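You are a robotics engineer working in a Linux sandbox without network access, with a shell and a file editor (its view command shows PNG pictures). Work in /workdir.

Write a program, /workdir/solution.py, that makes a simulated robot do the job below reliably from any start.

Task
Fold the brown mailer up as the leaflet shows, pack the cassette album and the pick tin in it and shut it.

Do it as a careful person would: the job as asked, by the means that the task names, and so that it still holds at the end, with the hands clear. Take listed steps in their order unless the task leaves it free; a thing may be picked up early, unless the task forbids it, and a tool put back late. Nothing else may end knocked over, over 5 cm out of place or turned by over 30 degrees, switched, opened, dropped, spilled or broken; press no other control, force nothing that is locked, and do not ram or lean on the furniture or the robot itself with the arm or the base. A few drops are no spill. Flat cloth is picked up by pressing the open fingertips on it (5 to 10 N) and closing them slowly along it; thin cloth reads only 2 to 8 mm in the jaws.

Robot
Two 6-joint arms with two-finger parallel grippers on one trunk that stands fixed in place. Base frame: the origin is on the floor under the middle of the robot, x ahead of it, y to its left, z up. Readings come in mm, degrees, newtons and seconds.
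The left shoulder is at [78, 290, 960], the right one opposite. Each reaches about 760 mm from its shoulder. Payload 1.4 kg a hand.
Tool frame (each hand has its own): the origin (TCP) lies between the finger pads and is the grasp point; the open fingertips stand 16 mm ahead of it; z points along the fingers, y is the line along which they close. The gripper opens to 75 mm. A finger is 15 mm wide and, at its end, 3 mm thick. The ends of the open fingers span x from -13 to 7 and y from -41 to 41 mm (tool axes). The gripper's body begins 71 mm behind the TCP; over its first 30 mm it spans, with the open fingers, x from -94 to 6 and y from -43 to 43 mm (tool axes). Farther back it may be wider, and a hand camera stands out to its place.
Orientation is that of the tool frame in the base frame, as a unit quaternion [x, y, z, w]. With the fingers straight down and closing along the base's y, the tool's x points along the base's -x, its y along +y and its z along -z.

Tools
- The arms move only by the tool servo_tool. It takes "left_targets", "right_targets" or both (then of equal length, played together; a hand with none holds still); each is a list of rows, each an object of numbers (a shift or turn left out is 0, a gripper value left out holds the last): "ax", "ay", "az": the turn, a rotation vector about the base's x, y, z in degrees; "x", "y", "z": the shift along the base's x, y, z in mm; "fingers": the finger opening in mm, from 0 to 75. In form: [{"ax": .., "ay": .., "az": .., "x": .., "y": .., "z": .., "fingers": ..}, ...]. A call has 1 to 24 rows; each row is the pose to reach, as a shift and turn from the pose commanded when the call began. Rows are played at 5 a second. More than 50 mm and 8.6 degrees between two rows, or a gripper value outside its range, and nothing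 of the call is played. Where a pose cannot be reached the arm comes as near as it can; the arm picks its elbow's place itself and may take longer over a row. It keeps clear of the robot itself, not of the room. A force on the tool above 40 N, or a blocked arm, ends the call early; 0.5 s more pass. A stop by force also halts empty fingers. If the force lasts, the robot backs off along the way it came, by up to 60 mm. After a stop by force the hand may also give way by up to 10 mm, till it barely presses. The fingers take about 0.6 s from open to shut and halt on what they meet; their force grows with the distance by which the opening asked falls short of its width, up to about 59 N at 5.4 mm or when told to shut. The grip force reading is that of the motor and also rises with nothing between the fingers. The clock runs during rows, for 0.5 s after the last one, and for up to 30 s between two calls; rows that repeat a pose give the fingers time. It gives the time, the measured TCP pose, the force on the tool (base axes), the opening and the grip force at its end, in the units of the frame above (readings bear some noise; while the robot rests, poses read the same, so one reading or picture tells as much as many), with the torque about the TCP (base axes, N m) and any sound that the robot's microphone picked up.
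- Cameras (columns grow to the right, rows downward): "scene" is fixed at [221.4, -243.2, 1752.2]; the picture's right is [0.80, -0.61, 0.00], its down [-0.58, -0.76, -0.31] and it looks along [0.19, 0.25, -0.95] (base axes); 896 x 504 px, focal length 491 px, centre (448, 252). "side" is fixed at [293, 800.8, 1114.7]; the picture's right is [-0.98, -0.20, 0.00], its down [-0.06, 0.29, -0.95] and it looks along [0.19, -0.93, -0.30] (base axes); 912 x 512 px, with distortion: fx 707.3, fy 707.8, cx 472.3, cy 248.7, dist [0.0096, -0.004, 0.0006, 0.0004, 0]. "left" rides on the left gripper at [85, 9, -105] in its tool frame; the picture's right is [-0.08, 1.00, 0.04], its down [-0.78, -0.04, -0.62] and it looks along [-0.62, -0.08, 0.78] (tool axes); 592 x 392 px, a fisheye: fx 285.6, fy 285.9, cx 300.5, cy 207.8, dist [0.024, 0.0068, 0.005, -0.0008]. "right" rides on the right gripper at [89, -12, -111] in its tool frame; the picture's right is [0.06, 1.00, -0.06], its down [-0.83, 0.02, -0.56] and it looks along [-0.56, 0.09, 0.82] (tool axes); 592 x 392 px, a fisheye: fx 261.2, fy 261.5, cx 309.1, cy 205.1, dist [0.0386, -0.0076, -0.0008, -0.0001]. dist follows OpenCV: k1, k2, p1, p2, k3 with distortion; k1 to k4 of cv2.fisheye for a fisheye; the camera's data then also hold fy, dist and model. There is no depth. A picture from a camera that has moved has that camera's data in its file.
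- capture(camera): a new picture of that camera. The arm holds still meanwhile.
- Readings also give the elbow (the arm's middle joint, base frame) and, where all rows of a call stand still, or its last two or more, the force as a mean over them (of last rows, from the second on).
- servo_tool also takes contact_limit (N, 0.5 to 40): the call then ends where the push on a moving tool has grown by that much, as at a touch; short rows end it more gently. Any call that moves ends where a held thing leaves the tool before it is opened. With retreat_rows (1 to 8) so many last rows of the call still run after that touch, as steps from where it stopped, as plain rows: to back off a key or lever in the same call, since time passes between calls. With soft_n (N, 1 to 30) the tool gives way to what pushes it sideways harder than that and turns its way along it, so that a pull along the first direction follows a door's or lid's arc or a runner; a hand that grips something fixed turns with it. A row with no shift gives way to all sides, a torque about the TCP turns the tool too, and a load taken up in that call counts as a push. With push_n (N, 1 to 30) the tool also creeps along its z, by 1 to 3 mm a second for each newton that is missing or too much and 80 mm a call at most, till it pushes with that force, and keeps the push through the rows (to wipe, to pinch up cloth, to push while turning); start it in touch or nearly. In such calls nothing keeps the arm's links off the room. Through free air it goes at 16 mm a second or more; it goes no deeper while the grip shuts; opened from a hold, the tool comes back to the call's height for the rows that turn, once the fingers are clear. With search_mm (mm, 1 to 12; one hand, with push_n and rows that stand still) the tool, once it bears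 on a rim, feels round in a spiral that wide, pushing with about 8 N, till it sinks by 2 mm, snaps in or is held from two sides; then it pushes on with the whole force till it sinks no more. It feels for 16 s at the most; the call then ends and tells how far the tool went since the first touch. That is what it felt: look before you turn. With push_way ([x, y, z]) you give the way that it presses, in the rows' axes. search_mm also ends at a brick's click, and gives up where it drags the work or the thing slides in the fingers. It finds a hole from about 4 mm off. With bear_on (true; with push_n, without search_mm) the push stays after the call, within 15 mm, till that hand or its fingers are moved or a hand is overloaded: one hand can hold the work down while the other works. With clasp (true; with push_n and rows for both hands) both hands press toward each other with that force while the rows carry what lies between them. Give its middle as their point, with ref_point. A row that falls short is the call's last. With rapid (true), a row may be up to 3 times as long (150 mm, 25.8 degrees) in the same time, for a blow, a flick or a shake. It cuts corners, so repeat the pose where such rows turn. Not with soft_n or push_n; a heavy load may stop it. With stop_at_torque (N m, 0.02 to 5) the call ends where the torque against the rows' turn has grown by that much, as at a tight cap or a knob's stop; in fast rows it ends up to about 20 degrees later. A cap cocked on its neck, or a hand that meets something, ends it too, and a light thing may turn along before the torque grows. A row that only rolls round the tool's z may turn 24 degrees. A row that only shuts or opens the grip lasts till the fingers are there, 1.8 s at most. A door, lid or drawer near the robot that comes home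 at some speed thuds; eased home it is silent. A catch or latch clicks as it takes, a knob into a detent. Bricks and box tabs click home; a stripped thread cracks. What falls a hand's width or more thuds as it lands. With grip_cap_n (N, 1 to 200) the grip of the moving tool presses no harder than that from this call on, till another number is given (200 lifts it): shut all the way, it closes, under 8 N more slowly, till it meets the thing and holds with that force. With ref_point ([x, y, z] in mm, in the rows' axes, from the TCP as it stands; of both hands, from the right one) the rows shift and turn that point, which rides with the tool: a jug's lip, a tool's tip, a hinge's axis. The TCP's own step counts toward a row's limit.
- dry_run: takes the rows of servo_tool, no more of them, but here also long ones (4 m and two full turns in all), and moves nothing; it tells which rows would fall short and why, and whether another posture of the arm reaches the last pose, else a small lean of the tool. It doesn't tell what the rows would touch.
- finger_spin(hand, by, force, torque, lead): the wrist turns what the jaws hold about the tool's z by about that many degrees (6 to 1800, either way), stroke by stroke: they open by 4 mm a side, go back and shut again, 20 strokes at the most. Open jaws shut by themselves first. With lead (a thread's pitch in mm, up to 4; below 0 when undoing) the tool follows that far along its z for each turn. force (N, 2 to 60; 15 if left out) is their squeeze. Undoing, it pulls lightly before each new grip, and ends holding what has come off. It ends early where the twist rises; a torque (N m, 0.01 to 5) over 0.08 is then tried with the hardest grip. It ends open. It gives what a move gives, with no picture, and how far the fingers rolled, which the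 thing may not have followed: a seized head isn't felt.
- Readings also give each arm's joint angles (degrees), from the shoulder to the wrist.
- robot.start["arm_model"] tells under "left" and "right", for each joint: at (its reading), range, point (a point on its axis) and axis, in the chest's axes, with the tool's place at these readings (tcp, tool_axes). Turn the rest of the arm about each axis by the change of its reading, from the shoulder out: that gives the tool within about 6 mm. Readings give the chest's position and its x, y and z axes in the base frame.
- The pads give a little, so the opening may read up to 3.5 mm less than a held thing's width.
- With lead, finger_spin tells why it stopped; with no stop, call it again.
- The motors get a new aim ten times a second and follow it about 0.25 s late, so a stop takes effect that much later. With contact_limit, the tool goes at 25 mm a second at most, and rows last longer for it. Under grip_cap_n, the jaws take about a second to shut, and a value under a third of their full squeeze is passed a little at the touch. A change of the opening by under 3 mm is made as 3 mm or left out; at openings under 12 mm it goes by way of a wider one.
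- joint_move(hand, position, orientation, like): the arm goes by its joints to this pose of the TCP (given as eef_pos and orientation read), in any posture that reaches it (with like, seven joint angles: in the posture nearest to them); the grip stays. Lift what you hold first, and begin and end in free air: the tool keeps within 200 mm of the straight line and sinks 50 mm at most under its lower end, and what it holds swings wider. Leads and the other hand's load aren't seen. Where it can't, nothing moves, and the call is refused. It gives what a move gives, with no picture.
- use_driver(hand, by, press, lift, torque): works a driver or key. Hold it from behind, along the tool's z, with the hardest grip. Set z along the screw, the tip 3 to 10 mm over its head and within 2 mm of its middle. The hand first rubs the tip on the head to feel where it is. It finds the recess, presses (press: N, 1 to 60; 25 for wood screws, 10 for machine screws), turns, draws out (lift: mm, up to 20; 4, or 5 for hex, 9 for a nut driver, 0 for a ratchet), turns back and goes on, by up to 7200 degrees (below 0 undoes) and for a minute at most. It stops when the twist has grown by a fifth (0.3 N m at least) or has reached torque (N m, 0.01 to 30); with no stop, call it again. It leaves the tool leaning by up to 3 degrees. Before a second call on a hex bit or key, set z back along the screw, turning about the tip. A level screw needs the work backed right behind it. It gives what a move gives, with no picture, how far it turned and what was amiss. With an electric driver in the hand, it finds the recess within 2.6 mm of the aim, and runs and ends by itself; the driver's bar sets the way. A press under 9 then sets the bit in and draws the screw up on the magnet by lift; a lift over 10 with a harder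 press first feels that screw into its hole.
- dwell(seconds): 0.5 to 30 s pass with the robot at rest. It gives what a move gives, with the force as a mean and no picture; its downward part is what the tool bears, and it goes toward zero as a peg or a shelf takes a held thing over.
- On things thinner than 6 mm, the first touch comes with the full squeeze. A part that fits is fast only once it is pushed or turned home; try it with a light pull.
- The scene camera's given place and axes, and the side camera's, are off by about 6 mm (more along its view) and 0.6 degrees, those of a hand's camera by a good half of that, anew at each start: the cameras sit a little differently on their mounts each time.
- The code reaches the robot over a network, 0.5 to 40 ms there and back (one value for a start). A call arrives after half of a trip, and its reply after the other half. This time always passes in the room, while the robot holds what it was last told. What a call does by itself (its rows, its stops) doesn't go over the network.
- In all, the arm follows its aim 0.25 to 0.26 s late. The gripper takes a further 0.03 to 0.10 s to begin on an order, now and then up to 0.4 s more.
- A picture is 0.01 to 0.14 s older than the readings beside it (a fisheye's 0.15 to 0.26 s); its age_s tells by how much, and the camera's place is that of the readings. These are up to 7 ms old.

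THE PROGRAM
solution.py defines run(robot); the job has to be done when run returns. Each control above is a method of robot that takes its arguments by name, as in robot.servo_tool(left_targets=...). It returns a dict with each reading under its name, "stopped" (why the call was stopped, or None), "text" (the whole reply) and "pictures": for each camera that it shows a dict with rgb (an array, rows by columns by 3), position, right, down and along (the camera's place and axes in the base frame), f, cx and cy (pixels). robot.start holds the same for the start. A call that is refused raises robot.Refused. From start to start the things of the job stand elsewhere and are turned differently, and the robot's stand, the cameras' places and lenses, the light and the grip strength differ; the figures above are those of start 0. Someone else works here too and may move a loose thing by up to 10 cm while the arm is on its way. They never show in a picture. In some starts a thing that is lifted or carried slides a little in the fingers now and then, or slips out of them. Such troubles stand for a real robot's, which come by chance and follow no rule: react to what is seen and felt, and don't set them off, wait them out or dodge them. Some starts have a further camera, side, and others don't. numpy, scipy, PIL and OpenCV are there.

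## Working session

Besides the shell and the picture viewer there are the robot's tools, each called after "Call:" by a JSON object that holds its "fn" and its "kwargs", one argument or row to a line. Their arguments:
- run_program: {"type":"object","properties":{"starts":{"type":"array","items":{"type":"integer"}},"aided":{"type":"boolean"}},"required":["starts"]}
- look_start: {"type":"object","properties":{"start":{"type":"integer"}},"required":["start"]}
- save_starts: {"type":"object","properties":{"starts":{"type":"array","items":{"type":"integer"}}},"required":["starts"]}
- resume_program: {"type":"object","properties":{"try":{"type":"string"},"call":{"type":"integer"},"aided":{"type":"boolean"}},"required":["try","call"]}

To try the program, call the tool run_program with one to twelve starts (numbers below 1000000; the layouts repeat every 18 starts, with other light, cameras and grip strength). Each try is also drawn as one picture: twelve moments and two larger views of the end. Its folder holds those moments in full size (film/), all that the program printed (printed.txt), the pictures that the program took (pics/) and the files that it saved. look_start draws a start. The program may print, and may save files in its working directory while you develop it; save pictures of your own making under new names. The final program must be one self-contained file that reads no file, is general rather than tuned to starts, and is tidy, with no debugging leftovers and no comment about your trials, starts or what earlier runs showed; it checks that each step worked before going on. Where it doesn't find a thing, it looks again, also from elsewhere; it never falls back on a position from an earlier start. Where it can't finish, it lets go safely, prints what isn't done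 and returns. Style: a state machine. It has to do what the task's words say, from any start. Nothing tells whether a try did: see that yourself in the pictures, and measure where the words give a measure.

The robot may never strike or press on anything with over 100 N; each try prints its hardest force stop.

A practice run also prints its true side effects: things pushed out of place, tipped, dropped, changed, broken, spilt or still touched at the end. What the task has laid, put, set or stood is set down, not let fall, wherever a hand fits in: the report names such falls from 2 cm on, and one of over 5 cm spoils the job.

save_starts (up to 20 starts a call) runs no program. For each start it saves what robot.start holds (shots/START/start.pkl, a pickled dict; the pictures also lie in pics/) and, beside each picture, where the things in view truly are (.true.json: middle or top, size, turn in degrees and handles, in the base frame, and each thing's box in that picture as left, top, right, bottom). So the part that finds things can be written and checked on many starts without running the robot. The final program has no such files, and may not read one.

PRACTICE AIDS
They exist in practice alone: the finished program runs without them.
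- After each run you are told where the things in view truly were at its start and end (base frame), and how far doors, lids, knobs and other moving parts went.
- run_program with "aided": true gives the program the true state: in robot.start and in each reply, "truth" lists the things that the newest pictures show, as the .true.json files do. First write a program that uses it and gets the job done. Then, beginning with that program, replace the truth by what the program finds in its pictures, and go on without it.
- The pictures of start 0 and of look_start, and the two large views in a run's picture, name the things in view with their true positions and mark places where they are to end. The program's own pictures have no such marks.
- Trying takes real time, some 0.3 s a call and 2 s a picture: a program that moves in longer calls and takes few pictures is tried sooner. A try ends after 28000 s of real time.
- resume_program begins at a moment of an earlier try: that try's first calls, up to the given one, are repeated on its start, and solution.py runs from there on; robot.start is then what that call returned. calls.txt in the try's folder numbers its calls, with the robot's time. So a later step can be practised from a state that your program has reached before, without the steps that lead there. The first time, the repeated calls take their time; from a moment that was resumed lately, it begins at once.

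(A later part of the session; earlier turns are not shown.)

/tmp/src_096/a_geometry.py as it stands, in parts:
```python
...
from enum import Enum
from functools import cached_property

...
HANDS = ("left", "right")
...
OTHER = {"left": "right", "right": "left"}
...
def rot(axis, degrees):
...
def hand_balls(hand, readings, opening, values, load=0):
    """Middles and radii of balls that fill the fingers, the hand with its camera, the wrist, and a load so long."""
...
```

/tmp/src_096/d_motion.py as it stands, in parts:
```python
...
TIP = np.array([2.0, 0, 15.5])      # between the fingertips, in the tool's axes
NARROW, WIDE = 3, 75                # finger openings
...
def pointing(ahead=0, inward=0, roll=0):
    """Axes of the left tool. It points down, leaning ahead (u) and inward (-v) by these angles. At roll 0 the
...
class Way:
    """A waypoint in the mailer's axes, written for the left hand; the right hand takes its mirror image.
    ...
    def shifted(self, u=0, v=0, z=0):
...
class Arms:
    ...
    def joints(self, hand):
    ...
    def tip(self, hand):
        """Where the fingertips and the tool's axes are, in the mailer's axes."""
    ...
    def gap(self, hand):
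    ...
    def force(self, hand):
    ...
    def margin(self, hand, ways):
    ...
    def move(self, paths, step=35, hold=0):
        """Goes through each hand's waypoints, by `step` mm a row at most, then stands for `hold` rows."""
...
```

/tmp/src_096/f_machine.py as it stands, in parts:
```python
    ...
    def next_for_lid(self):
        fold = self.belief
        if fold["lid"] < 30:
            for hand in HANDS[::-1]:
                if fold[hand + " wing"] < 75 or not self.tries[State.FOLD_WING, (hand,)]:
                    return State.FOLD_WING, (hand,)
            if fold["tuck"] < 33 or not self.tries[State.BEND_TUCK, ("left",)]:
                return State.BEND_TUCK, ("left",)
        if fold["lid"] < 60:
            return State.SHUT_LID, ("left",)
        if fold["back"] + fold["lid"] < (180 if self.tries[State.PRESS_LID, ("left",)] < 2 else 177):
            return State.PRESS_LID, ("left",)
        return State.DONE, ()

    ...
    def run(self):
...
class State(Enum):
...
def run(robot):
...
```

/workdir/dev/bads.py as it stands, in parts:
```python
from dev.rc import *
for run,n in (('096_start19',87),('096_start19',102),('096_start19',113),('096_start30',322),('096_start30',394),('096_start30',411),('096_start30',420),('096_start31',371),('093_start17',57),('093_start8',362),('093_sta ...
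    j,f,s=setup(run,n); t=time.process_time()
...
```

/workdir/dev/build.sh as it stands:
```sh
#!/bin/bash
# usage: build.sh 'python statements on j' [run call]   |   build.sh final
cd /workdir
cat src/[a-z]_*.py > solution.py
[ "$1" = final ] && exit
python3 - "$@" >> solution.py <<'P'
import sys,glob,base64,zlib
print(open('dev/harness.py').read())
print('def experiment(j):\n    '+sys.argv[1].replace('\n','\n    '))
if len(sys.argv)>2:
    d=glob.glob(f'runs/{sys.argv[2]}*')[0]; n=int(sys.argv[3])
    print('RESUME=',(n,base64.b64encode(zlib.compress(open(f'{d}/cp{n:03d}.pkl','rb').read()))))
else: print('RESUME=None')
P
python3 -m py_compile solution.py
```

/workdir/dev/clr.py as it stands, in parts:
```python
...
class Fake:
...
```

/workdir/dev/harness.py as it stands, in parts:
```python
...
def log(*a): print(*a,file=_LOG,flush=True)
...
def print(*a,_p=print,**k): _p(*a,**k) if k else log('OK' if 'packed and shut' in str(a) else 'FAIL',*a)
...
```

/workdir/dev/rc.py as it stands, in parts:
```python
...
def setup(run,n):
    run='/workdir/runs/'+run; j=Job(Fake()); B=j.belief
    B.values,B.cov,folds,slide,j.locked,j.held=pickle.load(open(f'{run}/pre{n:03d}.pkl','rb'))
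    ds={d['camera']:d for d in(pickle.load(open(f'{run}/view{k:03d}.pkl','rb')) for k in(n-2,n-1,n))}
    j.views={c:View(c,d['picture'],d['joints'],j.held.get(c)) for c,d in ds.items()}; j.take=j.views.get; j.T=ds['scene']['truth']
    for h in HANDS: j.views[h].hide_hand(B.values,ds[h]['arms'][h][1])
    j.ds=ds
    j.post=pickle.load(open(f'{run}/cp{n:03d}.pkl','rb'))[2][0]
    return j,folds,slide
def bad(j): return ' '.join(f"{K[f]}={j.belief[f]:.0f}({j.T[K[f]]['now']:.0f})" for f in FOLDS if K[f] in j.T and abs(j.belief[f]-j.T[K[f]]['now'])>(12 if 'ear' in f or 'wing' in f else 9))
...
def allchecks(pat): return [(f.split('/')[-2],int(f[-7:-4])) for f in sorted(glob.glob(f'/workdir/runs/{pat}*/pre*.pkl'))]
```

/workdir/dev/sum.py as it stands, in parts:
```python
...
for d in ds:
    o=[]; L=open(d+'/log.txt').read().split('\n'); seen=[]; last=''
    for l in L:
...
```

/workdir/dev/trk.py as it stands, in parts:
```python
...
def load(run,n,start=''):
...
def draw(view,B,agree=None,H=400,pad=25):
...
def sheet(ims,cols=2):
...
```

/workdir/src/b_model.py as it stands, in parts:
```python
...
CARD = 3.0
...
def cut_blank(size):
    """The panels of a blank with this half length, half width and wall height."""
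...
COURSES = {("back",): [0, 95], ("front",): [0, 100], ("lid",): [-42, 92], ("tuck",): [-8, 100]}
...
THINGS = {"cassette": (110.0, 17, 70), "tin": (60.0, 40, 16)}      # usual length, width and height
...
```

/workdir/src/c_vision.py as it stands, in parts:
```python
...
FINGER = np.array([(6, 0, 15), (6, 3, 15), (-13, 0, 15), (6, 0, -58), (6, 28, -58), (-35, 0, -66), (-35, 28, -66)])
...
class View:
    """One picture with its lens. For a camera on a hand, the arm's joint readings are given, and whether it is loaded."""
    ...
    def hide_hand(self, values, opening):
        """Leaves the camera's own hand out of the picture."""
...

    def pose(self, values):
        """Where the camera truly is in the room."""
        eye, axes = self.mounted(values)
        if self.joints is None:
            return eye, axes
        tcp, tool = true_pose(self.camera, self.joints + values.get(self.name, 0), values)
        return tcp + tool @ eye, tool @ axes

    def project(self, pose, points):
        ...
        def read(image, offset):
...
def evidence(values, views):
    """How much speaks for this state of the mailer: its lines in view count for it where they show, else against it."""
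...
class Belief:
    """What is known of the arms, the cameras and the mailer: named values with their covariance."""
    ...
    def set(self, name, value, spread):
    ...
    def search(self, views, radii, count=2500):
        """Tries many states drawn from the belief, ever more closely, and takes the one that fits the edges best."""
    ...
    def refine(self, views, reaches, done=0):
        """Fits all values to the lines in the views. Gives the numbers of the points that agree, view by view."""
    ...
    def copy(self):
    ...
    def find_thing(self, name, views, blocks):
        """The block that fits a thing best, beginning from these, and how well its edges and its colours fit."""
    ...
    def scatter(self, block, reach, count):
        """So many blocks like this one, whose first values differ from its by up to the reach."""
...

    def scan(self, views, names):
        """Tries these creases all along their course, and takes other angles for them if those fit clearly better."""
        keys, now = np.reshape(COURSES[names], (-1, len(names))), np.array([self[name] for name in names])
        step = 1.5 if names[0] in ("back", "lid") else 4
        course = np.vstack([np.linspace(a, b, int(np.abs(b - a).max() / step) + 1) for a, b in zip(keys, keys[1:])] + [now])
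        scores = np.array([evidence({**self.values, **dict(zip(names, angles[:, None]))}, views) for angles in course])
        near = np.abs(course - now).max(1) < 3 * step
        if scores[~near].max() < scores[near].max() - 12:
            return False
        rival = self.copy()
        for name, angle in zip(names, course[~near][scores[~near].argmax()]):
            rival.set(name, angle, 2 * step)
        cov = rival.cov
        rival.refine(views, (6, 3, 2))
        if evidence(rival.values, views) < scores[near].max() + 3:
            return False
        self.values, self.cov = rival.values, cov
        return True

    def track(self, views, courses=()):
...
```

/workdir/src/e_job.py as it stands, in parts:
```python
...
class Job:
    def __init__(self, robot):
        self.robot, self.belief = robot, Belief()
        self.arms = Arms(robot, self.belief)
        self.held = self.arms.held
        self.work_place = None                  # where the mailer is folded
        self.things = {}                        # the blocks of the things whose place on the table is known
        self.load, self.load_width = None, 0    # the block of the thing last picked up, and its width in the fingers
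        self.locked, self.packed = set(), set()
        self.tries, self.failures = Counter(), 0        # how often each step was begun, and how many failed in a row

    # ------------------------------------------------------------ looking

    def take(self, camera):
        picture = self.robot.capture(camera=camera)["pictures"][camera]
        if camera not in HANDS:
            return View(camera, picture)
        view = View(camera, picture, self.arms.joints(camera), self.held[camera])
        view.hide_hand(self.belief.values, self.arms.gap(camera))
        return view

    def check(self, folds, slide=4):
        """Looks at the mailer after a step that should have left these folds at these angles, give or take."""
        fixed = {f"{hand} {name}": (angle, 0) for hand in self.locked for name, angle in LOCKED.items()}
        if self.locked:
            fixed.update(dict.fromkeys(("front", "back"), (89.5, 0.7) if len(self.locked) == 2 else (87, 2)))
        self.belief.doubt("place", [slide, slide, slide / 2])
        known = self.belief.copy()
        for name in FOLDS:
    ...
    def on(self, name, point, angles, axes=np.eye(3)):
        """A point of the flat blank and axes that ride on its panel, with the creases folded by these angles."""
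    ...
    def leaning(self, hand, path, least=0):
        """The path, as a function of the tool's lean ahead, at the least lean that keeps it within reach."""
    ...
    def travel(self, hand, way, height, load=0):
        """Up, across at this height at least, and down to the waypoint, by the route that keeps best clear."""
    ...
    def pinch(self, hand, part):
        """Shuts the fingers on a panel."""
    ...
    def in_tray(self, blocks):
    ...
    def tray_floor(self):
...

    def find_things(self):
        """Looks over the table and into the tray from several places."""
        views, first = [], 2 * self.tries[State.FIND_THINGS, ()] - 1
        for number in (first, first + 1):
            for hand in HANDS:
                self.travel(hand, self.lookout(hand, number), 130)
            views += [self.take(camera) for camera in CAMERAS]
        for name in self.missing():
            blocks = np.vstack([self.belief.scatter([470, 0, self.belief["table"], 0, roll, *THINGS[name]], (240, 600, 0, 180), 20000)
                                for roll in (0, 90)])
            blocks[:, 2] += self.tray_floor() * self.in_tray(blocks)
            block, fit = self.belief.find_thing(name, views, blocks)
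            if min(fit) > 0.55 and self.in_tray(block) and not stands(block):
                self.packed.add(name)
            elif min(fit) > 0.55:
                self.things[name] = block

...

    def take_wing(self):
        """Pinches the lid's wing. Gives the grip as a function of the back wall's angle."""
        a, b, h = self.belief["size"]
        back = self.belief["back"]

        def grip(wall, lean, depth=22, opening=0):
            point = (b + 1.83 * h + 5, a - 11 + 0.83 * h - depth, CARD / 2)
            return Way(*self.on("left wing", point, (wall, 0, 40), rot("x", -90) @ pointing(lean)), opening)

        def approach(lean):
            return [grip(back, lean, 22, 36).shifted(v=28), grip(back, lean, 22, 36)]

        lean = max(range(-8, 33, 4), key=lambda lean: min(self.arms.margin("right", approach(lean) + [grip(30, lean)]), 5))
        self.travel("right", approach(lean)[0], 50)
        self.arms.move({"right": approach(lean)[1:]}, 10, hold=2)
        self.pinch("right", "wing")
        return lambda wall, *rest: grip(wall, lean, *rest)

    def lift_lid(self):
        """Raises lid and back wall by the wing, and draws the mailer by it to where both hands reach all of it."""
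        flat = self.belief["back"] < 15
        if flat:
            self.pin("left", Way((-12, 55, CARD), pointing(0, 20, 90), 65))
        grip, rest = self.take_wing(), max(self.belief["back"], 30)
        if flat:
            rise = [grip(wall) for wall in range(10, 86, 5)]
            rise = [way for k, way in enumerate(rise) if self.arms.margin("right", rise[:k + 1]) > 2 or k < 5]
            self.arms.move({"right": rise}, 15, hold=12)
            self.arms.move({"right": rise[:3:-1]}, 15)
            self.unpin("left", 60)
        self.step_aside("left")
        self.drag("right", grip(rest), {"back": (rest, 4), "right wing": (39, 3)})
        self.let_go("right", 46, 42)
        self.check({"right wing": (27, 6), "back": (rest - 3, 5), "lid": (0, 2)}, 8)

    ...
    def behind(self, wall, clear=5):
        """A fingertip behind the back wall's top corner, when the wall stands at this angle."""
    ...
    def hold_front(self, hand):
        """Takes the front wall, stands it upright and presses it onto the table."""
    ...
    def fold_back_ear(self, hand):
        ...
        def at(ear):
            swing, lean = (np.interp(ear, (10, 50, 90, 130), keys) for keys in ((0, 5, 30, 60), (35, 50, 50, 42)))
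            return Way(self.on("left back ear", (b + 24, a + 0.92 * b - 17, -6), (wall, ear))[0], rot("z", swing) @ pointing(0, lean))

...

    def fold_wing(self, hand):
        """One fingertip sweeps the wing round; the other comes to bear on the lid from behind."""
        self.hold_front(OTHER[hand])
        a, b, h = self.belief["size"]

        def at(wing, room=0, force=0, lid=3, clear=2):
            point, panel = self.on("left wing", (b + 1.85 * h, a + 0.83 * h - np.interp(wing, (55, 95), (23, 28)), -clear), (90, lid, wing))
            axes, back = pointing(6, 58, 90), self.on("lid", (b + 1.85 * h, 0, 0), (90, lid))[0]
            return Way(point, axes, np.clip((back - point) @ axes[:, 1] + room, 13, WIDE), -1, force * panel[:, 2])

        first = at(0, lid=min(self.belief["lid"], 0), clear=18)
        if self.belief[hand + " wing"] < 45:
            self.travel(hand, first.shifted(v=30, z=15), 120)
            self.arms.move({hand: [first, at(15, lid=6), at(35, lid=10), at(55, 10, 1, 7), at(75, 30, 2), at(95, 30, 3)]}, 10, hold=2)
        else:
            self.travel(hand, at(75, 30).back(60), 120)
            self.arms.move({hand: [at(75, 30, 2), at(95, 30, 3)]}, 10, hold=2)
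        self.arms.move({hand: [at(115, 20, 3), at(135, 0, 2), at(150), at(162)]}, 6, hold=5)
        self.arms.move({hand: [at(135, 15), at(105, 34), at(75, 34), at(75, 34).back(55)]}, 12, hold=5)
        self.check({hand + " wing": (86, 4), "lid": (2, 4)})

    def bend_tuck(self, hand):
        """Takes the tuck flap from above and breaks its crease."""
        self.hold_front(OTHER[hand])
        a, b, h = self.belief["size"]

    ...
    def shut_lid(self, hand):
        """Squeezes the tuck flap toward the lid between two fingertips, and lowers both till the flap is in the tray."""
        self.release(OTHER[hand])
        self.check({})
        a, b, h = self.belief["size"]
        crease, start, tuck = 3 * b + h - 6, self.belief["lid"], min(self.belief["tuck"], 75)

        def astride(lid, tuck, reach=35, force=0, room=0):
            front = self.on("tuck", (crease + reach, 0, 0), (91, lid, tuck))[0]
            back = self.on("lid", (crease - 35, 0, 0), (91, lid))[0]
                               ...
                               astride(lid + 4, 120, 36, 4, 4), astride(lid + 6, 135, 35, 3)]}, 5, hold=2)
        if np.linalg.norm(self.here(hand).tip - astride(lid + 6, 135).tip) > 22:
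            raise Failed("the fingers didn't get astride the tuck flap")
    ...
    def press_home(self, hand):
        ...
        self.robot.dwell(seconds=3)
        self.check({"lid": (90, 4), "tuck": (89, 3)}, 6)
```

```bash
cd /workdir && cat /tmp/rall.txt; cat > /tmp/w.py <<'P'
from dev.clr import *
from scipy.spatial import ConvexHull
H=[ConvexHull((FINGER+[0,1.5,0])*[1,s,1]).equations for s in(-1,1)]+[ConvexHull([(x,y,z) for x in(-60,-8) for y in(-43,43) for z in(-68,-120)]).equations]
def depth(j,way,panel,angles):
    o=cut_blank(j.belief['size'])[panel].outline; P=np.vstack([np.linspace(p,q,12) for p,q in zip(o,o[1:])])
    W=np.array([j.on(panel,(*p,1.5),angles)[0] for p in P]); T=(W-way.tip)@way.axes+TIP
    return min((T@h[:,:3].T+h[:,3]).max(1).min() for h in H)
def beh(j,wall,inw,sw,r=14,deep=21,clear=5):
    a,b,h=j.belief['size']; axes=rot('z',np.interp(wall,(25,50,90,120),sw))@pointing(0,np.interp(wall,(25,50,90,150),inw))
    if wall>=90: return Way(j.on('back',(b+h+4,a-29,-clear),[wall])[0],axes)
    w=Way(j.on('back',(b+h+r,a-11,-clear),[wall])[0]+deep*axes[:,2],axes); w.tip[2]=max(w.tip[2],8); return w
walls=(23,30,40,50,60,70,80,90,110,130)
def show(size,wing,inw,sw,r,deep=21,x=420):
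    j=job((x,-15,0),size); W=[beh(j,w-6*(w<30),inw,sw,r,deep) for w in walls]
    print(size,wing,inw,sw,r,deep); print('  wing',[round(depth(j,x,'left wing',(w,0,wing))) for w,x in zip(walls,W)],'ear',[round(depth(j,x,'left back ear',(w,0))) for w,x in zip(walls,W)],'M',[round(j.arms.margin('right',[x])) for x in W])
P
python3 - <<'P'
exec(open('/tmp/w.py').read())
S=(91,59,61)
show(S,21,(60,60,60,40),(-15,-20,-6,0),14)
show(S,21,(64,75,70,40),(0,-10,-6,0),8)
show(S,21,(64,75,70,40),(10,0,-6,0),2)
show(S,21,(64,80,70,40),(10,0,-6,0),-2)
show(S,21,(60,60,60,40),(20,15,-6,0),8)
show(S,50,(60,60,60,40),(10,5,-6,0),14)
show(S,40,(64,72,66,40),(12,5,-6,0),6)
show(S,21,(64,72,66,40),(12,5,-6,0),6)
P
```

```text
(91, 59, 61) 21 (60, 60, 60, 40) (-15, -20, -6, 0) 14 21
  wing [-17, -17, -14, -6, 3, 6, 4, 4, 5, 9] ear [18, 15, 15, 14, 12, 9, 6, 7, 12, 15] M [-60, -57, -58, -57, -33, -7, 21, 28, 35, 43]
(91, 59, 61) 21 (64, 75, 70, 40) (0, -10, -6, 0) 8 21
  wing [-10, -9, -5, 0, 5, 4, 3, 4, 3, 8] ear [10, 9, 9, 9, 8, 7, 5, 5, 9, 14] M [13, 10, -6, -28, -9, 10, 17, 18, 29, 39]
(91, 59, 61) 21 (64, 75, 70, 40) (10, 0, -6, 0) 2 21
  wing [-11, -11, -9, -4, -1, 2, 2, 4, 3, 8] ear [-1, -1, 2, 4, 4, 4, 4, 5, 9, 14] M [28, 25, 20, 14, 15, 16, 17, 18, 29, 39]
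(91, 59, 61) 21 (64, 80, 70, 40) (10, 0, -6, 0) -2 21
  wing [-10, -10, -6, -2, 0, 1, 2, 4, 3, 8] ear [-5, -4, -1, 2, 2, 3, 3, 5, 9, 14] M [28, 24, 17, 9, 11, 13, 16, 18, 29, 39]
(91, 59, 61) 21 (60, 60, 60, 40) (20, 15, -6, 0) 8 21
  wing [-10, -9, -9, -7, -7, 3, 3, 4, 5, 9] ear [-3, -3, -1, 1, 2, 4, 4, 7, 12, 15] M [37, 37, 36, 35, 32, 30, 29, 28, 35, 43]
(91, 59, 61) 50 (60, 60, 60, 40) (10, 5, -6, 0) 14 21
  wing [-2, -4, -1, 5, 8, 6, 4, 4, 5, 9] ear [10, 9, 9, 9, 9, 8, 6, 7, 12, 15] M [32, 32, 31, 30, 29, 29, 28, 28, 35, 43]
(91, 59, 61) 40 (64, 72, 66, 40) (12, 5, -6, 0) 6 21
  wing [-4, -6, -2, 2, 4, 3, 3, 4, 4, 8] ear [1, 1, 3, 4, 5, 5, 4, 5, 10, 15] M [29, 27, 23, 19, 19, 20, 21, 22, 31, 41]
(91, 59, 61) 21 (64, 72, 66, 40) (12, 5, -6, 0) 6 21
  wing [-11, -11, -11, -7, -2, 3, 3, 4, 4, 8] ear [1, 1, 3, 4, 5, 5, 4, 5, 10, 15] M [29, 27, 23, 19, 19, 20, 21, 22, 31, 41]
```

```bash
cd /workdir && cat /tmp/rall.txt; python3 - <<'P'
from dev.clr import *
import re
for d in sorted(glob.glob('/workdir/runs/09[36]_start*')):
    L=open(d+'/log.txt').read(); ns=[int(x) for x in re.findall(r'(\d+) STATE HOOK_WING',L)]
    j=Job(Fake()); j.belief.values,j.belief.cov=pickle.load(open(f'{d}/cp{ns[0]:03d}.pkl','rb'))[2]
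    a,b,h=j.belief['size']
    def grip(wall, lean, depth=22, opening=0,wing=40):
        point = (b + 1.83 * h + 5, a - 11 + 0.83 * h - depth, CARD / 2)
        return Way(*j.on("left wing", point, (wall, 0, wing), rot("x", -90) @ pointing(lean)), opening)
    ap=lambda lean:[grip(0, lean, 22, 36).shifted(v=28), grip(0, lean, 22, 36)]
    lean = max(range(-8, 33, 4), key=lambda lean: min(j.arms.margin("right", ap(lean) + [grip(30, lean)]), 5))
    u=2*b+1.19*h-1; w=j.leaning("right", lambda lean: [Way((u, a - 30, 50), pointing(lean))], 5)[0]
    print(d[-11:].replace('_start',' '),j.belief['place'].round(),'hook lean',round(np.degrees(np.arcsin(w.axes[0,2]))),round(j.arms.margin('right',[w])),'lean',lean,[round(j.arms.margin('right',[grip(w,lean,wing=g)])) for w in(30,45) for g in(40,55,72)])
P
```

```text
093 10 [438. 129.  -2.] hook lean 45 8 lean 12 [58, 71, 70, 43, 55, 70]
093 14 [300. -59.   4.] hook lean 5 28 lean -8 [38, 54, 66, 37, 46, 44]
093 17 [ 336. -115.    1.] hook lean 5 21 lean 0 [34, 52, 63, 32, 44, 41]
/093 4 [356. -21. -17.] hook lean 5 22 lean -8 [47, 59, 67, 40, 41, 49]
/093 5 [294. -28. -13.] hook lean 5 35 lean -8 [44, 45, 51, 29, 29, 30]
/093 8 [399.  61. -13.] hook lean 25 15 lean -8 [51, 68, 59, 58, 61, 71]
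096 18 [381.  30.  -2.] hook lean 21 10 lean 0 [45, 63, 74, 49, 54, 59]
096 19 [ 439. -116.    1.] hook lean 25 8 lean 20 [36, 53, 68, 34, 42, 46]
096 20 [329.  30.   7.] hook lean 17 17 lean 0 [42, 60, 74, 43, 50, 52]
096 21 [357.   1.   3.] hook lean 17 21 lean 0 [40, 58, 74, 42, 51, 52]
096 24 [353.  87.  -3.] hook lean 29 18 lean -8 [49, 66, 58, 56, 64, 72]
096 25 [351. -78.  10.] hook lean 9 11 lean 8 [32, 50, 62, 29, 45, 40]
096 27 [407. -37.   1.] hook lean 21 6 lean 12 [40, 58, 70, 40, 49, 48]
096 29 [305.   9.  26.] hook lean 17 17 lean 16 [33, 51, 60, 30, 42, 41]
096 30 [354. -14.  28.] hook lean 25 9 lean 28 [31, 48, 62, 23, 29, 31]
096 31 [434.  78.   1.] hook lean 41 18 lean 12 [50, 68, 73, 45, 53, 65]
096 33 [398.  57.   5.] hook lean 33 11 lean 12 [47, 65, 76, 42, 50, 59]
096 34 [319. -41.  -4.] hook lean 5 25 lean -8 [41, 58, 67, 42, 43, 45]
```

```bash
cd /workdir && python3 - <<'P'
from dev.ed import *
sub('take_wing','''
    def take_wing(self):
        """Pinches the lid's wing. Gives the grip as a function of the back wall's angle and the wing's."""
        a, b, h = self.belief["size"]
        back = self.belief["back"]

        def grip(lean, wall, wing=42, opening=0):
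            point = (b + 1.83 * h + 5, a + 0.83 * h - 33, CARD / 2)
            return Way(*self.on("left wing", point, (wall, 0, wing), rot("x", -90) @ pointing(lean)), opening)

        def approach(lean):
            return [grip(lean, back, 40, 36).shifted(v=28), grip(lean, back, 40, 36)]

        lean = max(range(-8, 33, 4), key=lambda lean: min(self.arms.margin("right", approach(lean) + [grip(lean, 30)]), 5))
        self.travel("right", approach(lean)[0], 50)
        self.arms.move({"right": approach(lean)[1:]}, 10, hold=2)
        self.pinch("right", "wing")
        return partial(grip, lean)
''')
rep('''            self.arms.move({"right": rise[:3:-1]}, 15)
''','''            self.arms.move({"right": rise[:3:-1] + [grip(30, 72)]}, 15, hold=5)
            self.arms.move({"right": [grip(30)]}, 15)
''')
rep('"right wing": (39, 3)}','"right wing": (42, 3)}')
rep('self.check({"right wing": (27, 6), "back"','self.check({"right wing": (36, 5), "back"')
sub('fold_wing','''
    def fold_wing(self, hand):
        """One fingertip sweeps the wing round; the other comes to bear on the lid from behind."""
        self.hold_front(OTHER[hand])
        a, b, h = self.belief["size"]
        start, deeper = min(self.belief["lid"], 0), 3 * min(self.tries[State.FOLD_WING, (hand,)], 3)

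        def at(wing, room=0, force=0, lid=3, clear=2):
            spot, lid = (b + 1.85 * h, a + 0.83 * h - np.interp(wing, (75, 115), (26 + deeper, 28)), -clear), start + lid
            point, panel = self.on("left wing", spot, (90, lid, wing))
            axes, back = pointing(6, 58, 90), self.on("lid", (spot[0], 0, 0), (90, lid))[0]
            return Way(point, axes, np.clip((back - point) @ axes[:, 1] + room, 13, WIDE), -1, force * panel[:, 2])

        first = at(0, lid=0, clear=18)
        if self.belief[hand + " wing"] < 55:
            self.travel(hand, first.shifted(v=36, z=15), 120)
            self.arms.move({hand: [first, at(15, lid=5), at(35, lid=8), at(55, 10, 1, 5), at(75, 30, 2), at(95, 30, 3)]}, 10, hold=2)
        else:
            self.travel(hand, at(55, 30).back(60), 120)
            self.arms.move({hand: [at(55, 30), at(75, 30, 2), at(95, 30, 3)]}, 10, hold=2)
        self.arms.move({hand: [at(115, 20, 3), at(135, 0, 2), at(150), at(162)]}, 6, hold=5)
        clear = at(75, 34).back(55)
        self.arms.move({hand: [at(135, 15), at(105, 34), at(75, 34), clear, clear.shifted(u=-50, v=15)]}, 12, hold=5)
        self.check({hand + " wing": (86, 4), "lid": (start / 2 + 2, 4)})
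''')
P
head -30 src/a_geometry.py | grep -n import; sed -i 's/^from functools import cached_property/from functools import cached_property, partial/' src/a_geometry.py; cat /tmp/rall.txt
cat > /tmp/exp.py <<'P'
j.tries[State.FOLD_WING,('right',)]=0
j.run()
P
dev/build.sh "$(cat /tmp/exp.py)" 096_start31 336
```

```text
1:import re
2:from collections import Counter
3:from enum import Enum
4:from functools import cached_property
6:import cv2
7:import numpy as np
8:from scipy.ndimage import median_filter
9:from scipy.spatial.distance import cdist
10:from scipy.spatial.transform import Rotation
```

Call:
{"fn": "resume_program", "kwargs": {
  "try": "096_start31",
  "call": 336,
  "aided": true
}}

```text
start 31: the program ran to its end; ended at 886 s after 54 calls; force stops 0; side effects: none; picture: runs/102_start31/film.png
truly, at the start (base frame, mm): brown mailer middle [437.0, 77.0, 744.0], turned -89.0 degrees; cassette album middle [494.0, 377.0, 777.0], turned -79.0 degrees; brown mailer inside top [441.0, 77.0, 745.0], turned -89.0 degrees; pick tin middle [520.0, -260.0, 751.0], turned 12.0 degrees; brown mailer left front ear middle [351.0, 199.0, 744.0], turned to -0.0 degrees (shut 90.0, open 0.0); brown mailer right front ear middle [357.0, -49.0, 744.0], turned to -0.0 degrees (shut 90.0, open 0.0); brown mailer left outer wall middle [434.0, 208.0, 744.0], turned to -0.0 degrees (shut 90.0, open 0.0); brown mailer left wall top middle [433.0, 240.0, 744.0], turned to 0.0 degrees (shut 90.0, open 0.0); brown mailer left inner wall middle [432.0, 271.0, 744.0], turned to 0.0 degrees (shut 90.0, open 0.0); brown mailer right wall top middle [441.0, -86.0, 744.0], turned to 0.0 degrees (shut 90.0, open 0.0); brown mailer right inner wall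 middle [442.0, -117.0, 744.0], turned to 0.0 degrees (shut 90.0, open 0.0); brown mailer front wall middle [353.0, 75.0, 744.0], turned to 0.0 degrees (shut 90.0, open 0.0); brown mailer right outer wall middle [440.0, -54.0, 744.0], turned to -0.0 degrees (shut 90.0, open 0.0); brown mailer left back ear middle [516.0, 203.0, 744.0], turned to 0.0 degrees (shut 90.0, open 0.0); brown mailer right back ear middle [523.0, -45.0, 744.0], turned to 0.0 degrees (shut 90.0, open 0.0); brown mailer back wall middle [521.0, 79.0, 744.0], turned to -0.0 degrees (shut 90.0, open 0.0)
truly, at the end (base frame, mm): brown mailer middle [412.0, -3.0, 744.0], turned -89.0 degrees; cassette album middle [429.0, -4.0, 754.0], turned -87.0 degrees; brown mailer inside top [416.0, -3.0, 745.0], turned -89.0 degrees; pick tin middle [419.0, -4.0, 771.0], turned 2.0 degrees; brown mailer right wall top middle [415.0, -103.0, 801.0], turned to 79.8 degrees (shut 90.0, open 0.0); brown mailer left wall top middle [410.0, 96.0, 801.0], turned to 79.8 degrees (shut 90.0, open 0.0); brown mailer right front ear middle [384.0, -103.0, 771.0], turned to 89.5 degrees (shut 90.0, open 0.0); brown mailer left front ear middle [379.0, 96.0, 771.0], turned to 89.5 degrees (shut 90.0, open 0.0); brown mailer right outer wall middle [415.0, -106.0, 772.0], turned to 89.6 degrees (shut 90.0, open 0.0); brown mailer left outer wall middle [410.0, 100.0, 772.0], turned to 89.6 degrees (shut 90.0, open 0.0); brown mailer right inner wall middle [415.0, -99.0, 774.0], turned to 99.3 degrees (shut 90.0, open 0.0); brown mailer right lid wing middle [415.0, -95.0, 777.0], turned to 88.9 degrees (shut 90.0, open 0.0); brown mailer left inner wall middle [410.0, 93.0, 774.0], turned to 99.4 degrees (shut 90.0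, open 0.0); brown mailer left lid wing middle [410.0, 89.0, 777.0], turned to 88.9 degrees (shut 90.0, open 0.0); brown mailer right back ear middle [445.0, -102.0, 770.0], turned to 89.5 degrees (shut 90.0, open 0.0); brown mailer left back ear middle [440.0, 97.0, 770.0], turned to 89.5 degrees (shut 90.0, open 0.0)
truly, parts that move: brown mailer left front ear turns from 90 (shut) to 0 (open) degrees: -0 at the start, -25.8 to 156.3 on the way, 89.5 at the end; brown mailer right front ear turns from 90 (shut) to 0 (open) degrees: -0 at the start, -25.8 to 153.2 on the way, 89.5 at the end; brown mailer left outer wall turns from 90 (shut) to 0 (open) degrees: -0 at the start, -0 to 90.4 on the way, 89.6 at the end; brown mailer left wall top turns from 90 (shut) to 0 (open) degrees: 0 at the start, 0 to 101.6 on the way, 79.8 at the end; brown mailer left inner wall turns from 90 (shut) to 0 (open) degrees: 0 at the start, -3.4 to 108.4 on the way, 99.4 at the end; brown mailer right wall top turns from 90 (shut) to 0 (open) degrees: 0 at the start, 0 to 104 on the way, 79.8 at the end; brown mailer right inner wall turns from 90 (shut) to 0 (open) degrees: 0 at the start, -3.7 to 110.6 on the way, 99.3 at the end; brown mailer front wall turns from 90 (shut) to 0 (open) degrees: 0 at the start, 0 to 145.7 on the way, 89.1 at the end
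```

```bash
cd /workdir && sed -E "s,(ca|pt|bm)=[^ ]* ?,,g" runs/102_start31/log.txt | grep -v "travel\|let_go\|hold_front" | cut -c1-130; cat /tmp/rall.txt
```

```text
336 STATE FOLD_WING right t=761
338 fold_wing r(51 89 111) g63 e(-3 -2 0) F(1 2 0)  rlw=98 L=1
339 fold_wing r(48 64 107) g13 e(0 2 -2) F(-2 3 0)  rlw=162 L=4
340 fold_wing r(2 164 140) g63 e(-2 0 -1) F(2 1 0)  B=90 rlw=85 L=0
343 SEE 32 e(-1 -1 0)  | rlw:83 L:2 |  4s
343 STATE FOLD_WING left t=776
354 SEE 37 e(1 -1 0)  | F:89 |  2s
356 fold_wing l(55 92 111) g63 e(2 0 0) F(1 3 1)  llw=97 L=1
357 fold_wing l(49 62 109) g13 e(1 -1 0) F(0 2 1)  llw=164 L=4
358 fold_wing l(3 164 140) g63 e(-1 0 0) F(2 0 0)  llw=89
361 SEE 30 e(0 -1 -1)  | llw:88 L:1 |  4s
361 STATE BEND_TUCK left t=812
363 bend_tuck l(40 55 185) g24 e(1 1 -1) F(3 0 0)  L=3
365 bend_tuck l(66 55 164) g2 e(1 1 0) F(-3 5 3)  B=86 L=-10 T=97
366 bend_tuck l(8 85 203) g40 e(2 1 0) F(1 -1 0)  B=89 L=-1 T=46
369 SEE 35 e(0 0 0)  | T:52 L:-1 |  4s
369 STATE SHUT_LID left t=831
376 SEE 64 e(0 -2 0)  |  |  2s
378 shut_lid l(29 -3 133) g30 e(4 -3 2) F(1 0 5)  B=91 L=9 T=136
379 shut_lid l(-27 -1 63) g30 e(-5 -1 -5) F(-2 1 5)  F=90 rlw=89 L=77 T=132
380 shut_lid l(-38 -1 71) g66 e(10 -1 0) F(0 1 4)  L=78 T=99
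381 press_home l(-47 0 54) g66 e(2 0 -1) F(-1 1 8)  F=89 L=91 T=88
382 press_home l(-47 0 62) g66 e(3 0 -1) F(0 -1 -1)  
383 unpin l(-41 -1 123) g66 e(6 -1 1) F(0 0 -1)  
388 SEE 60 e(0 -2 0)  | L:89 T:86 |  4s
388 STATE DONE t=873
OK The mailer is folded, packed and shut.
END lfe=90 rfe=90 low=90 lwt=80 liw=99 rwt=80 riw=99 F=89 row=90 lbe=90 rbe=90 B=91 llw=89 rlw=89 L=91 T=88 rt=[517,405,503]-91/0 
607 fit pct [-3.  4. 25. 42. 60.] time [ 3. 14. 56.]
093 14 351 38 rlw=69(88) | 093 5 419 60 rlw=74(89) rwt=80(94) riw=99(85) | 093 8 330 35 lbe=70(84) | 093 8 362 48 rlw=47(32) | 096 19 102 62 B=47(66) | 096 19 373 32 rlw=84(35) | 096 19 380 35 rlw=83(34) | 096 19 387 37 rlw=84(34) | 096 20 248 74 rlw=30(12) | 096 30 347 51 T=82(-0) | 096 30 355 39 T=82(-0) | 096 30 373 43 T=81(-0) | 096 30 380 31 T=78(-0) | 096 30 394 74 T=81(-1) | 096 30 397 74 T=81(-1) | 096 30 411 59 lwt=80(94) liw=99(86) | 096 30 420 44 L=90(16) T=96(-4) lwt=80(94) rwt=80(94) riw=99(86) | 096 31 343 38 rlw=82(26) | 096 31 350 33 rlw=83(26) | 096 31 364 42 rlw=82(25)
```

```bash
cd /workdir && python3 - <<'P'
from dev.rc import *
ims=[]
for run,n,name,rng in (('096_start31',343,'right wing',[18,22,26,30,34,50,70,78,82,86]),('096_start19',373,'right wing',[26,30,34,38,42,50,70,80,84,88]),('093_start14',351,'right wing',[60,66,70,74,80,84,88,92])):
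    j,f,s=setup(run,n); j.check(f,s); vs=list(j.views.values())
    print(run,n,name,round(j.belief['lid'],1),j.T['L']['now'],' '.join(f"{t}:{[round(float(evidence({**j.belief.values,name:np.array([t*1.])},[v]))) for v in vs]}".replace(' ','') for t in rng))
    if len(ims)<6: ims+=[draw(v,j.belief,None,300) for v in vs]
sheet(ims,3)
P
```

```text
096_start31 343 right wing 1.7 1.3 18:[-6,16,12] 22:[-4,21,13] 26:[-3,23,14] 30:[-3,22,15] 34:[-3,19,15] 50:[-5,17,12] 70:[-5,17,13] 78:[-5,17,13] 82:[-5,17,12] 86:[-5,17,11]
096_start19 373 right wing -7.5 2.5 26:[-6,8,5] 30:[-5,10,5] 34:[-4,14,6] 38:[-2,15,7] 42:[0,14,7] 50:[0,13,7] 70:[-1,14,6] 80:[0,14,5] 84:[-1,14,5] 88:[-1,14,6]
093_start14 351 right wing 1.5 3.9 60:[0,7,12] 66:[0,7,12] 70:[0,6,12] 74:[0,6,12] 80:[0,7,13] 84:[0,7,13] 88:[1,7,13] 92:[0,7,12]
```

View /workdir/v/a.png

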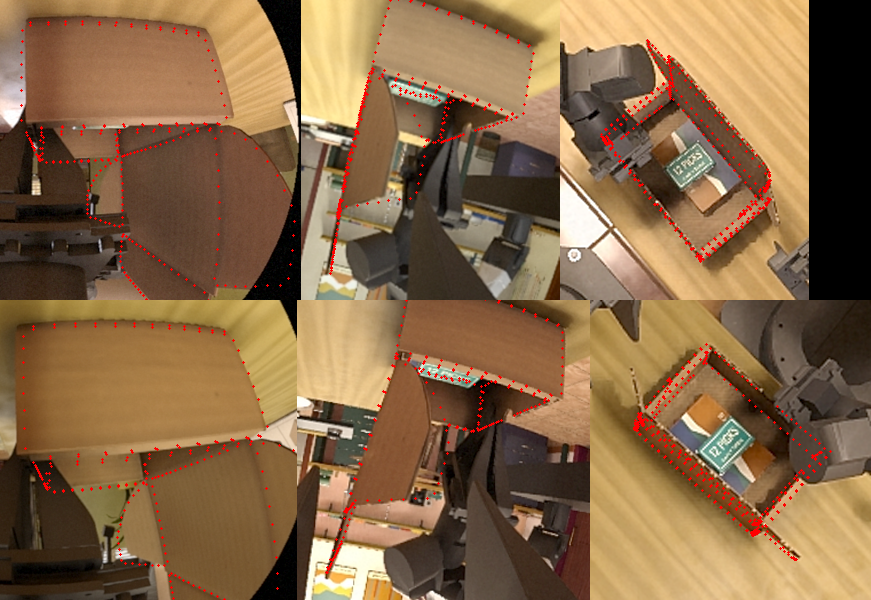

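```bash
cd /workdir && python3 - <<'P'
from dev.ed import *
sub('scan','''
    def scan(self, views, names):
        """Tries these creases all along their course, and takes other angles for them if those fit clearly better."""
        keys, now = np.reshape(COURSES[names], (-1, len(names))), np.array([self[name] for name in names])
        step = 1.5 if names[0] in ("back", "lid") else 3
        course = np.vstack([np.linspace(a, b, int(np.abs(b - a).max() / step) + 1) for a, b in zip(keys, keys[1:])] + [now])
        scores = np.array([evidence({**self.values, **dict(zip(names, angles[:, None]))}, views) for angles in course])
        near = np.abs(course - now).max(1) < 3.5 * step
        rival, gain = self.copy(), scores[~near].max() - scores[near].max()
        for name, angle in zip(names, course[~near][scores[~near].argmax()]):
            rival.set(name, angle, 2.5 * step)
        cov = rival.cov
        if -8 < gain < 2.5:
            rival.refine(views, (6, 3, 2))
            gain = evidence(rival.values, views) - scores[near].max() - 5
        if gain >= 2.5:
            self.values, self.cov = rival.values, cov
        return gain >= 2.5
''','c_vision.py')
P
python3 - <<'P'
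from dev.rc import *
Belief_drop=Belief.drop
ims=[]
for run,n,name in (('102_start31',343,'right wing'),('102_start31',361,'left wing'),('102_start31',369,'tuck')):
    j,f,s=setup(run,n); keep={}
    def drop(s,name):
        if name.startswith('view') and name in s.values: keep[name]=s.values[name]
        Belief_drop(s,name)
    Belief.drop=drop
    j.check(f,s); vs=list(j.views.values())
    print(run,n,name,round(j.belief[name],1),' '.join(f"{t}:{[round(float(evidence({**j.belief.values,**keep,name:np.array([t*1.])},[v]))) for v in vs]}".replace(' ','') for t in (0,20,30,40,46,52,60,70,80,85,90)))
    ims+=[draw(v,j.belief,None,230) for v in vs]
sheet(ims,3)
for run,n in (('096_start31',343),('096_start31',350),('096_start31',364),('096_start19',373),('096_start19',380),('093_start14',351)):
    j,f,s=setup(run,n); print(n,round(j.check(f,s)),bad(j))
P
```

```text
102_start31 343 right wing 83.2 0:[4,-6,9] 20:[3,-3,9] 30:[3,-4,9] 40:[5,4,9] 46:[6,6,9] 52:[7,7,9] 60:[9,10,10] 70:[8,13,11] 80:[8,12,12] 85:[8,12,12] 90:[8,12,11]
102_start31 361 left wing 87.6 0:[2,15,-9] 20:[3,13,-9] 30:[3,12,-8] 40:[6,15,-8] 46:[6,16,-8] 52:[7,17,-7] 60:[10,17,-7] 70:[13,17,-6] 80:[13,17,-3] 85:[13,17,-1] 90:[13,17,-1]
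102_start31 369 tuck 51.7 0:[16,12,-9] 20:[17,12,-14] 30:[18,12,-16] 40:[20,12,-5] 46:[24,12,4] 52:[21,12,3] 60:[20,12,-4] 70:[20,12,-6] 80:[19,12,-8] 85:[18,12,-8] 90:[18,12,-8]
343 41 
350 38 
364 48 
373 32 L=-9(2)
380 35 L=-8(3) rlw=83(34)
351 31 
```

View /workdir/v/a.png

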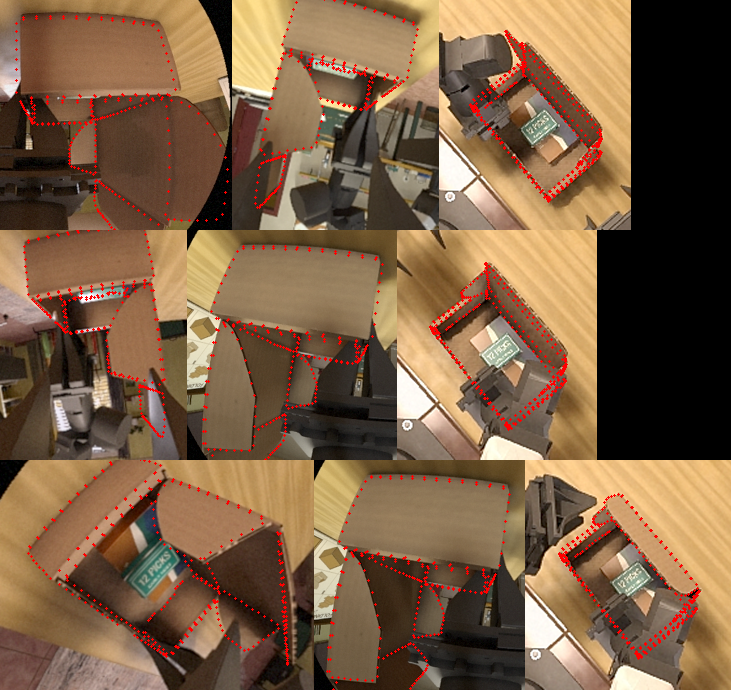

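```bash
cd /workdir && python3 - <<'P'
from dev.ed import *
rep('''    def pose(self, values):''','''    def hide_balls(self, values, middles, radii):
        """Leaves what lies behind these balls out of the picture."""
        pose = self.pose(values)
        for pixel, radius in zip(self.project(pose, middles), radii * self.lens["f"] / cdist(middles, [pose[0]])[:, 0]):
            cv2.circle(self.lit, pixel.astype(int).tolist(), int(radius), 0, -1)

    def pose(self, values):''','c_vision.py')
sub('take','''
    def take(self, camera):
        return self.view_of(camera, self.robot.capture(camera=camera)["pictures"][camera])

    def view_of(self, camera, picture):
        arms, values = self.arms, self.belief.values
        if camera in HANDS:
            view = View(camera, picture, arms.joints(camera), self.held[camera])
            view.hide_hand(values, arms.gap(camera))
        else:
            view = View(camera, picture)
            for hand in HANDS:
                view.hide_balls(values, *hand_balls(hand, arms.joints(hand), arms.gap(hand), values))
        return view
''')
rep('''astride(lid + 6, 135).tip) > 22:''','''astride(lid + 6, 135).tip) > 22 or self.arms.force(hand)[2] > 16:''')
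rep('''        self.check({"lid": (90, 4), "tuck": (89, 3)}, 6)''','''        self.covered = not self.shows_in_tray("tin")
        self.check({"lid": (90, 4), "tuck": (89, 3)} if self.covered else {"lid": (35, 15), "tuck": (65, 15)}, 6)''')
rep('''    def find_things(self):''','''    def shows_in_tray(self, name):
        """Whether the scene camera sees a thing's colours in the tray."""
        block = [*self.belief["place"][:2], self.belief["table"] + self.tray_floor(), 0, 0, *THINGS[name]]
        block, fit = self.belief.find_thing(name, [self.take("scene")], self.belief.scatter(block, (35, 60, 0, 180), 1500))
        return self.in_tray(block) and fit[1] > 0.2

    def find_things(self):''')
rep('''        self.locked, self.packed = set(), set()
''','''        self.locked, self.packed = set(), set()
        self.covered = False                    # whether the lid was last seen to hide what is packed
''')
rep('''        if fold["back"] + fold["lid"] < (180''','''        if not self.covered or fold["back"] + fold["lid"] < (180''','f_machine.py')
s=open('dev/rc.py').read()
import re
s=s.replace("    j.views={c:View(c,d['picture'],d['joints'],j.held.get(c)) for c,d in ds.items()};","    A=ds['scene']['arms']; j.arms.joints=lambda h:A[h][0]; j.arms.gap=lambda h:A[h][1]\n    j.views={c:j.view_of(c,d['picture']) for c,d in ds.items()};")
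s=re.sub(r"    for h in HANDS: j.views\[h\].hide_hand.*\n","",s); open('dev/rc.py','w').write(s)
P
python3 - <<'P'
from dev.rc import *
import re
for d in sorted(glob.glob('/workdir/runs/09[36]_start*')):
    L=open(d+'/log.txt').read(); m=re.search(r'(\d+) STATE SHUT_LID',L)
    if not m: continue
    run=d.split('/')[-1]; o=[]
    for _,n in allchecks(run+'/../'+run)[:0] or [(run,int(f[-7:-4])) for f in sorted(glob.glob(d+'/pre*.pkl'))]:
        if n>int(m[1]):
            j,f,s=setup(run,n); j.packed={'cassette','tin'}
            block = [*j.belief["place"][:2], j.belief["table"] + j.tray_floor(), 0, 0, *THINGS['tin']]
            b,fit=j.belief.find_thing('tin',[j.views['scene']],j.belief.scatter(block,(35,60,0,180),1500)); o.append(f"L{j.T['L']['now']:.0f}:{fit[1]:.2f}{'' if j.in_tray(b) else 'x'}")
    print(run[-2:],*o,end=' | ')
P
(nohup python3 -m dev.rall '09[36]' > /tmp/rall.txt 2>&1 &); dev/build.sh 'j.run()'; timeout 500 python3 -m dev.smoke 2>&1 | tail -5
```

```text
10 L-1:0.36 L92:0.00 | 14 L-1:0.97 L91:0.00 | 17 L-1:0.88 L91:0.00 | t4 L-1:0.93 L91:0.00 | t5 L-1:0.87 L88:0.00 | t8 L-1:0.95 L91:0.00 | 18 L-1:0.92 L91:0.00 | 20 L-1:0.93 L91:0.00 | 21 L-1:0.39 L89:0.00 L92:0.00 | 25 L-1:0.91 L91:0.00 | 27 L-1:0.19 L91:0.00x | 29 L-1:0.88 L91:0.00x | 30 L-1:0.85 L23:0.86 L16:0.84x | 33 L-1:0.87 L92:0.00 | 34 L-1:0.60 L92:0.00 |   File "<string>", line 1649, in press_home
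  File "<string>", line 1127, in shows_in_tray
  File "<string>", line 943, in take
AttributeError: 'Kin' object has no attribute 'capture'
0 PICK_UP cassette; 4 SET_ASIDE cassette left; 9 PICK_UP cassette; 13 SET_ASIDE cassette left; 18 PICK_UP cassette; 22 SET_ASIDE cassette left; 27 PICK_UP cassette; 31 SET_ASIDE cassette left; 36 HOOK_WING; 52 LIFT_LID; 67 FOLD_BACK; 75 RAISE_FRONT; 87 FOLD_FRONT; 96 FOLD_BACK_EAR left; 106 FOLD_FRONT_EAR left; 110 FOLD_BACK_EAR right; 124 FOLD_FRONT_EAR right; 128 HOOK_SIDE right; 142 RAISE_SIDE right; 148 LOCK_SIDE right; 171 HOOK_SIDE left; 189 RAISE_SIDE left; 195 LOCK_SIDE left; 206 PICK_UP cassette; 215 PACK cassette left; 220 PICK_UP tin; 225 PACK tin right; 230 FOLD_WING right; 239 FOLD_WING left; 251 BEND_TUCK left; 256 SHUT_LID left; 
```

```bash
cd /workdir && python3 - <<'P'
from dev.ed import *
rep('''        block, fit = self.belief.find_thing(name, [self.take("scene")], self.belief.scatter(block, (35, 60, 0, 180), 1500))
        return self.in_tray(block) and fit[1] > 0.2''','''        _, fit = self.belief.find_thing(name, [self.take("scene")], self.belief.scatter(block, (35, 60, 0, 180), 1500))
        return fit[1] > 0.15''')
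P
grep -n "check\b\|check=" dev/smoke.py | head -3; sed -i '0,/^from dev.*/s//&\nJob.shows_in_tray=lambda s,n:False/' dev/smoke.py; dev/build.sh 'j.run()'; timeout 500 python3 -m dev.smoke 2>&1 | tail -3 | cut -c1-100,900-1100; cat dev/sum.py; rm -rf /tmp/src_103; cp -r src /tmp/src_103
```

```text
28:    def check(folds,slide=4):
33:    j.check=check
While trying to withdraw the right hand: a move was stopped: force
Could not get clear of the mailer and look at it. Not done: fold the tray, pack the cassette, pack t
107
import sys,glob,re
# sum.py N : one line per run for the last N runs (or given run prefixes)
ds=sorted(glob.glob('/workdir/runs/*'))
ds=ds[-int(sys.argv[1]):] if len(sys.argv[1])<3 else [glob.glob(f'/workdir/runs/{a}*')[0] for a in sys.argv[1:]]
for d in ds:
    o=[]; L=open(d+'/log.txt').read().split('\n'); seen=[]; last=''
    for l in L:
        w=l.split()
        if 'STATE' in l:
            k=' '.join(w[2:-1]); last=f'{w[0]}:{k} {w[-1]}'
            if k in seen and 'PICK' not in k: o.append(f'again {w[0]}:{k}')
            seen.append(k)
        elif ' VIS ' in l: o.append(l.split('|')[0].strip())
        elif l.startswith(('FAIL','Traceback')) or 'Error' in l or 'Failed' in l: o.append(l.replace('FAIL While trying to ','!')[:130])
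        elif '??' in l: o.append('short'+w[1])
        elif '!!' in l and 'click' not in l: o.append(' '.join(w[1:])[:50])
    print(d.split('/')[-1],'; '.join(o),'=>',last,'' if 'DONE' in last else L[-2][:200])
```

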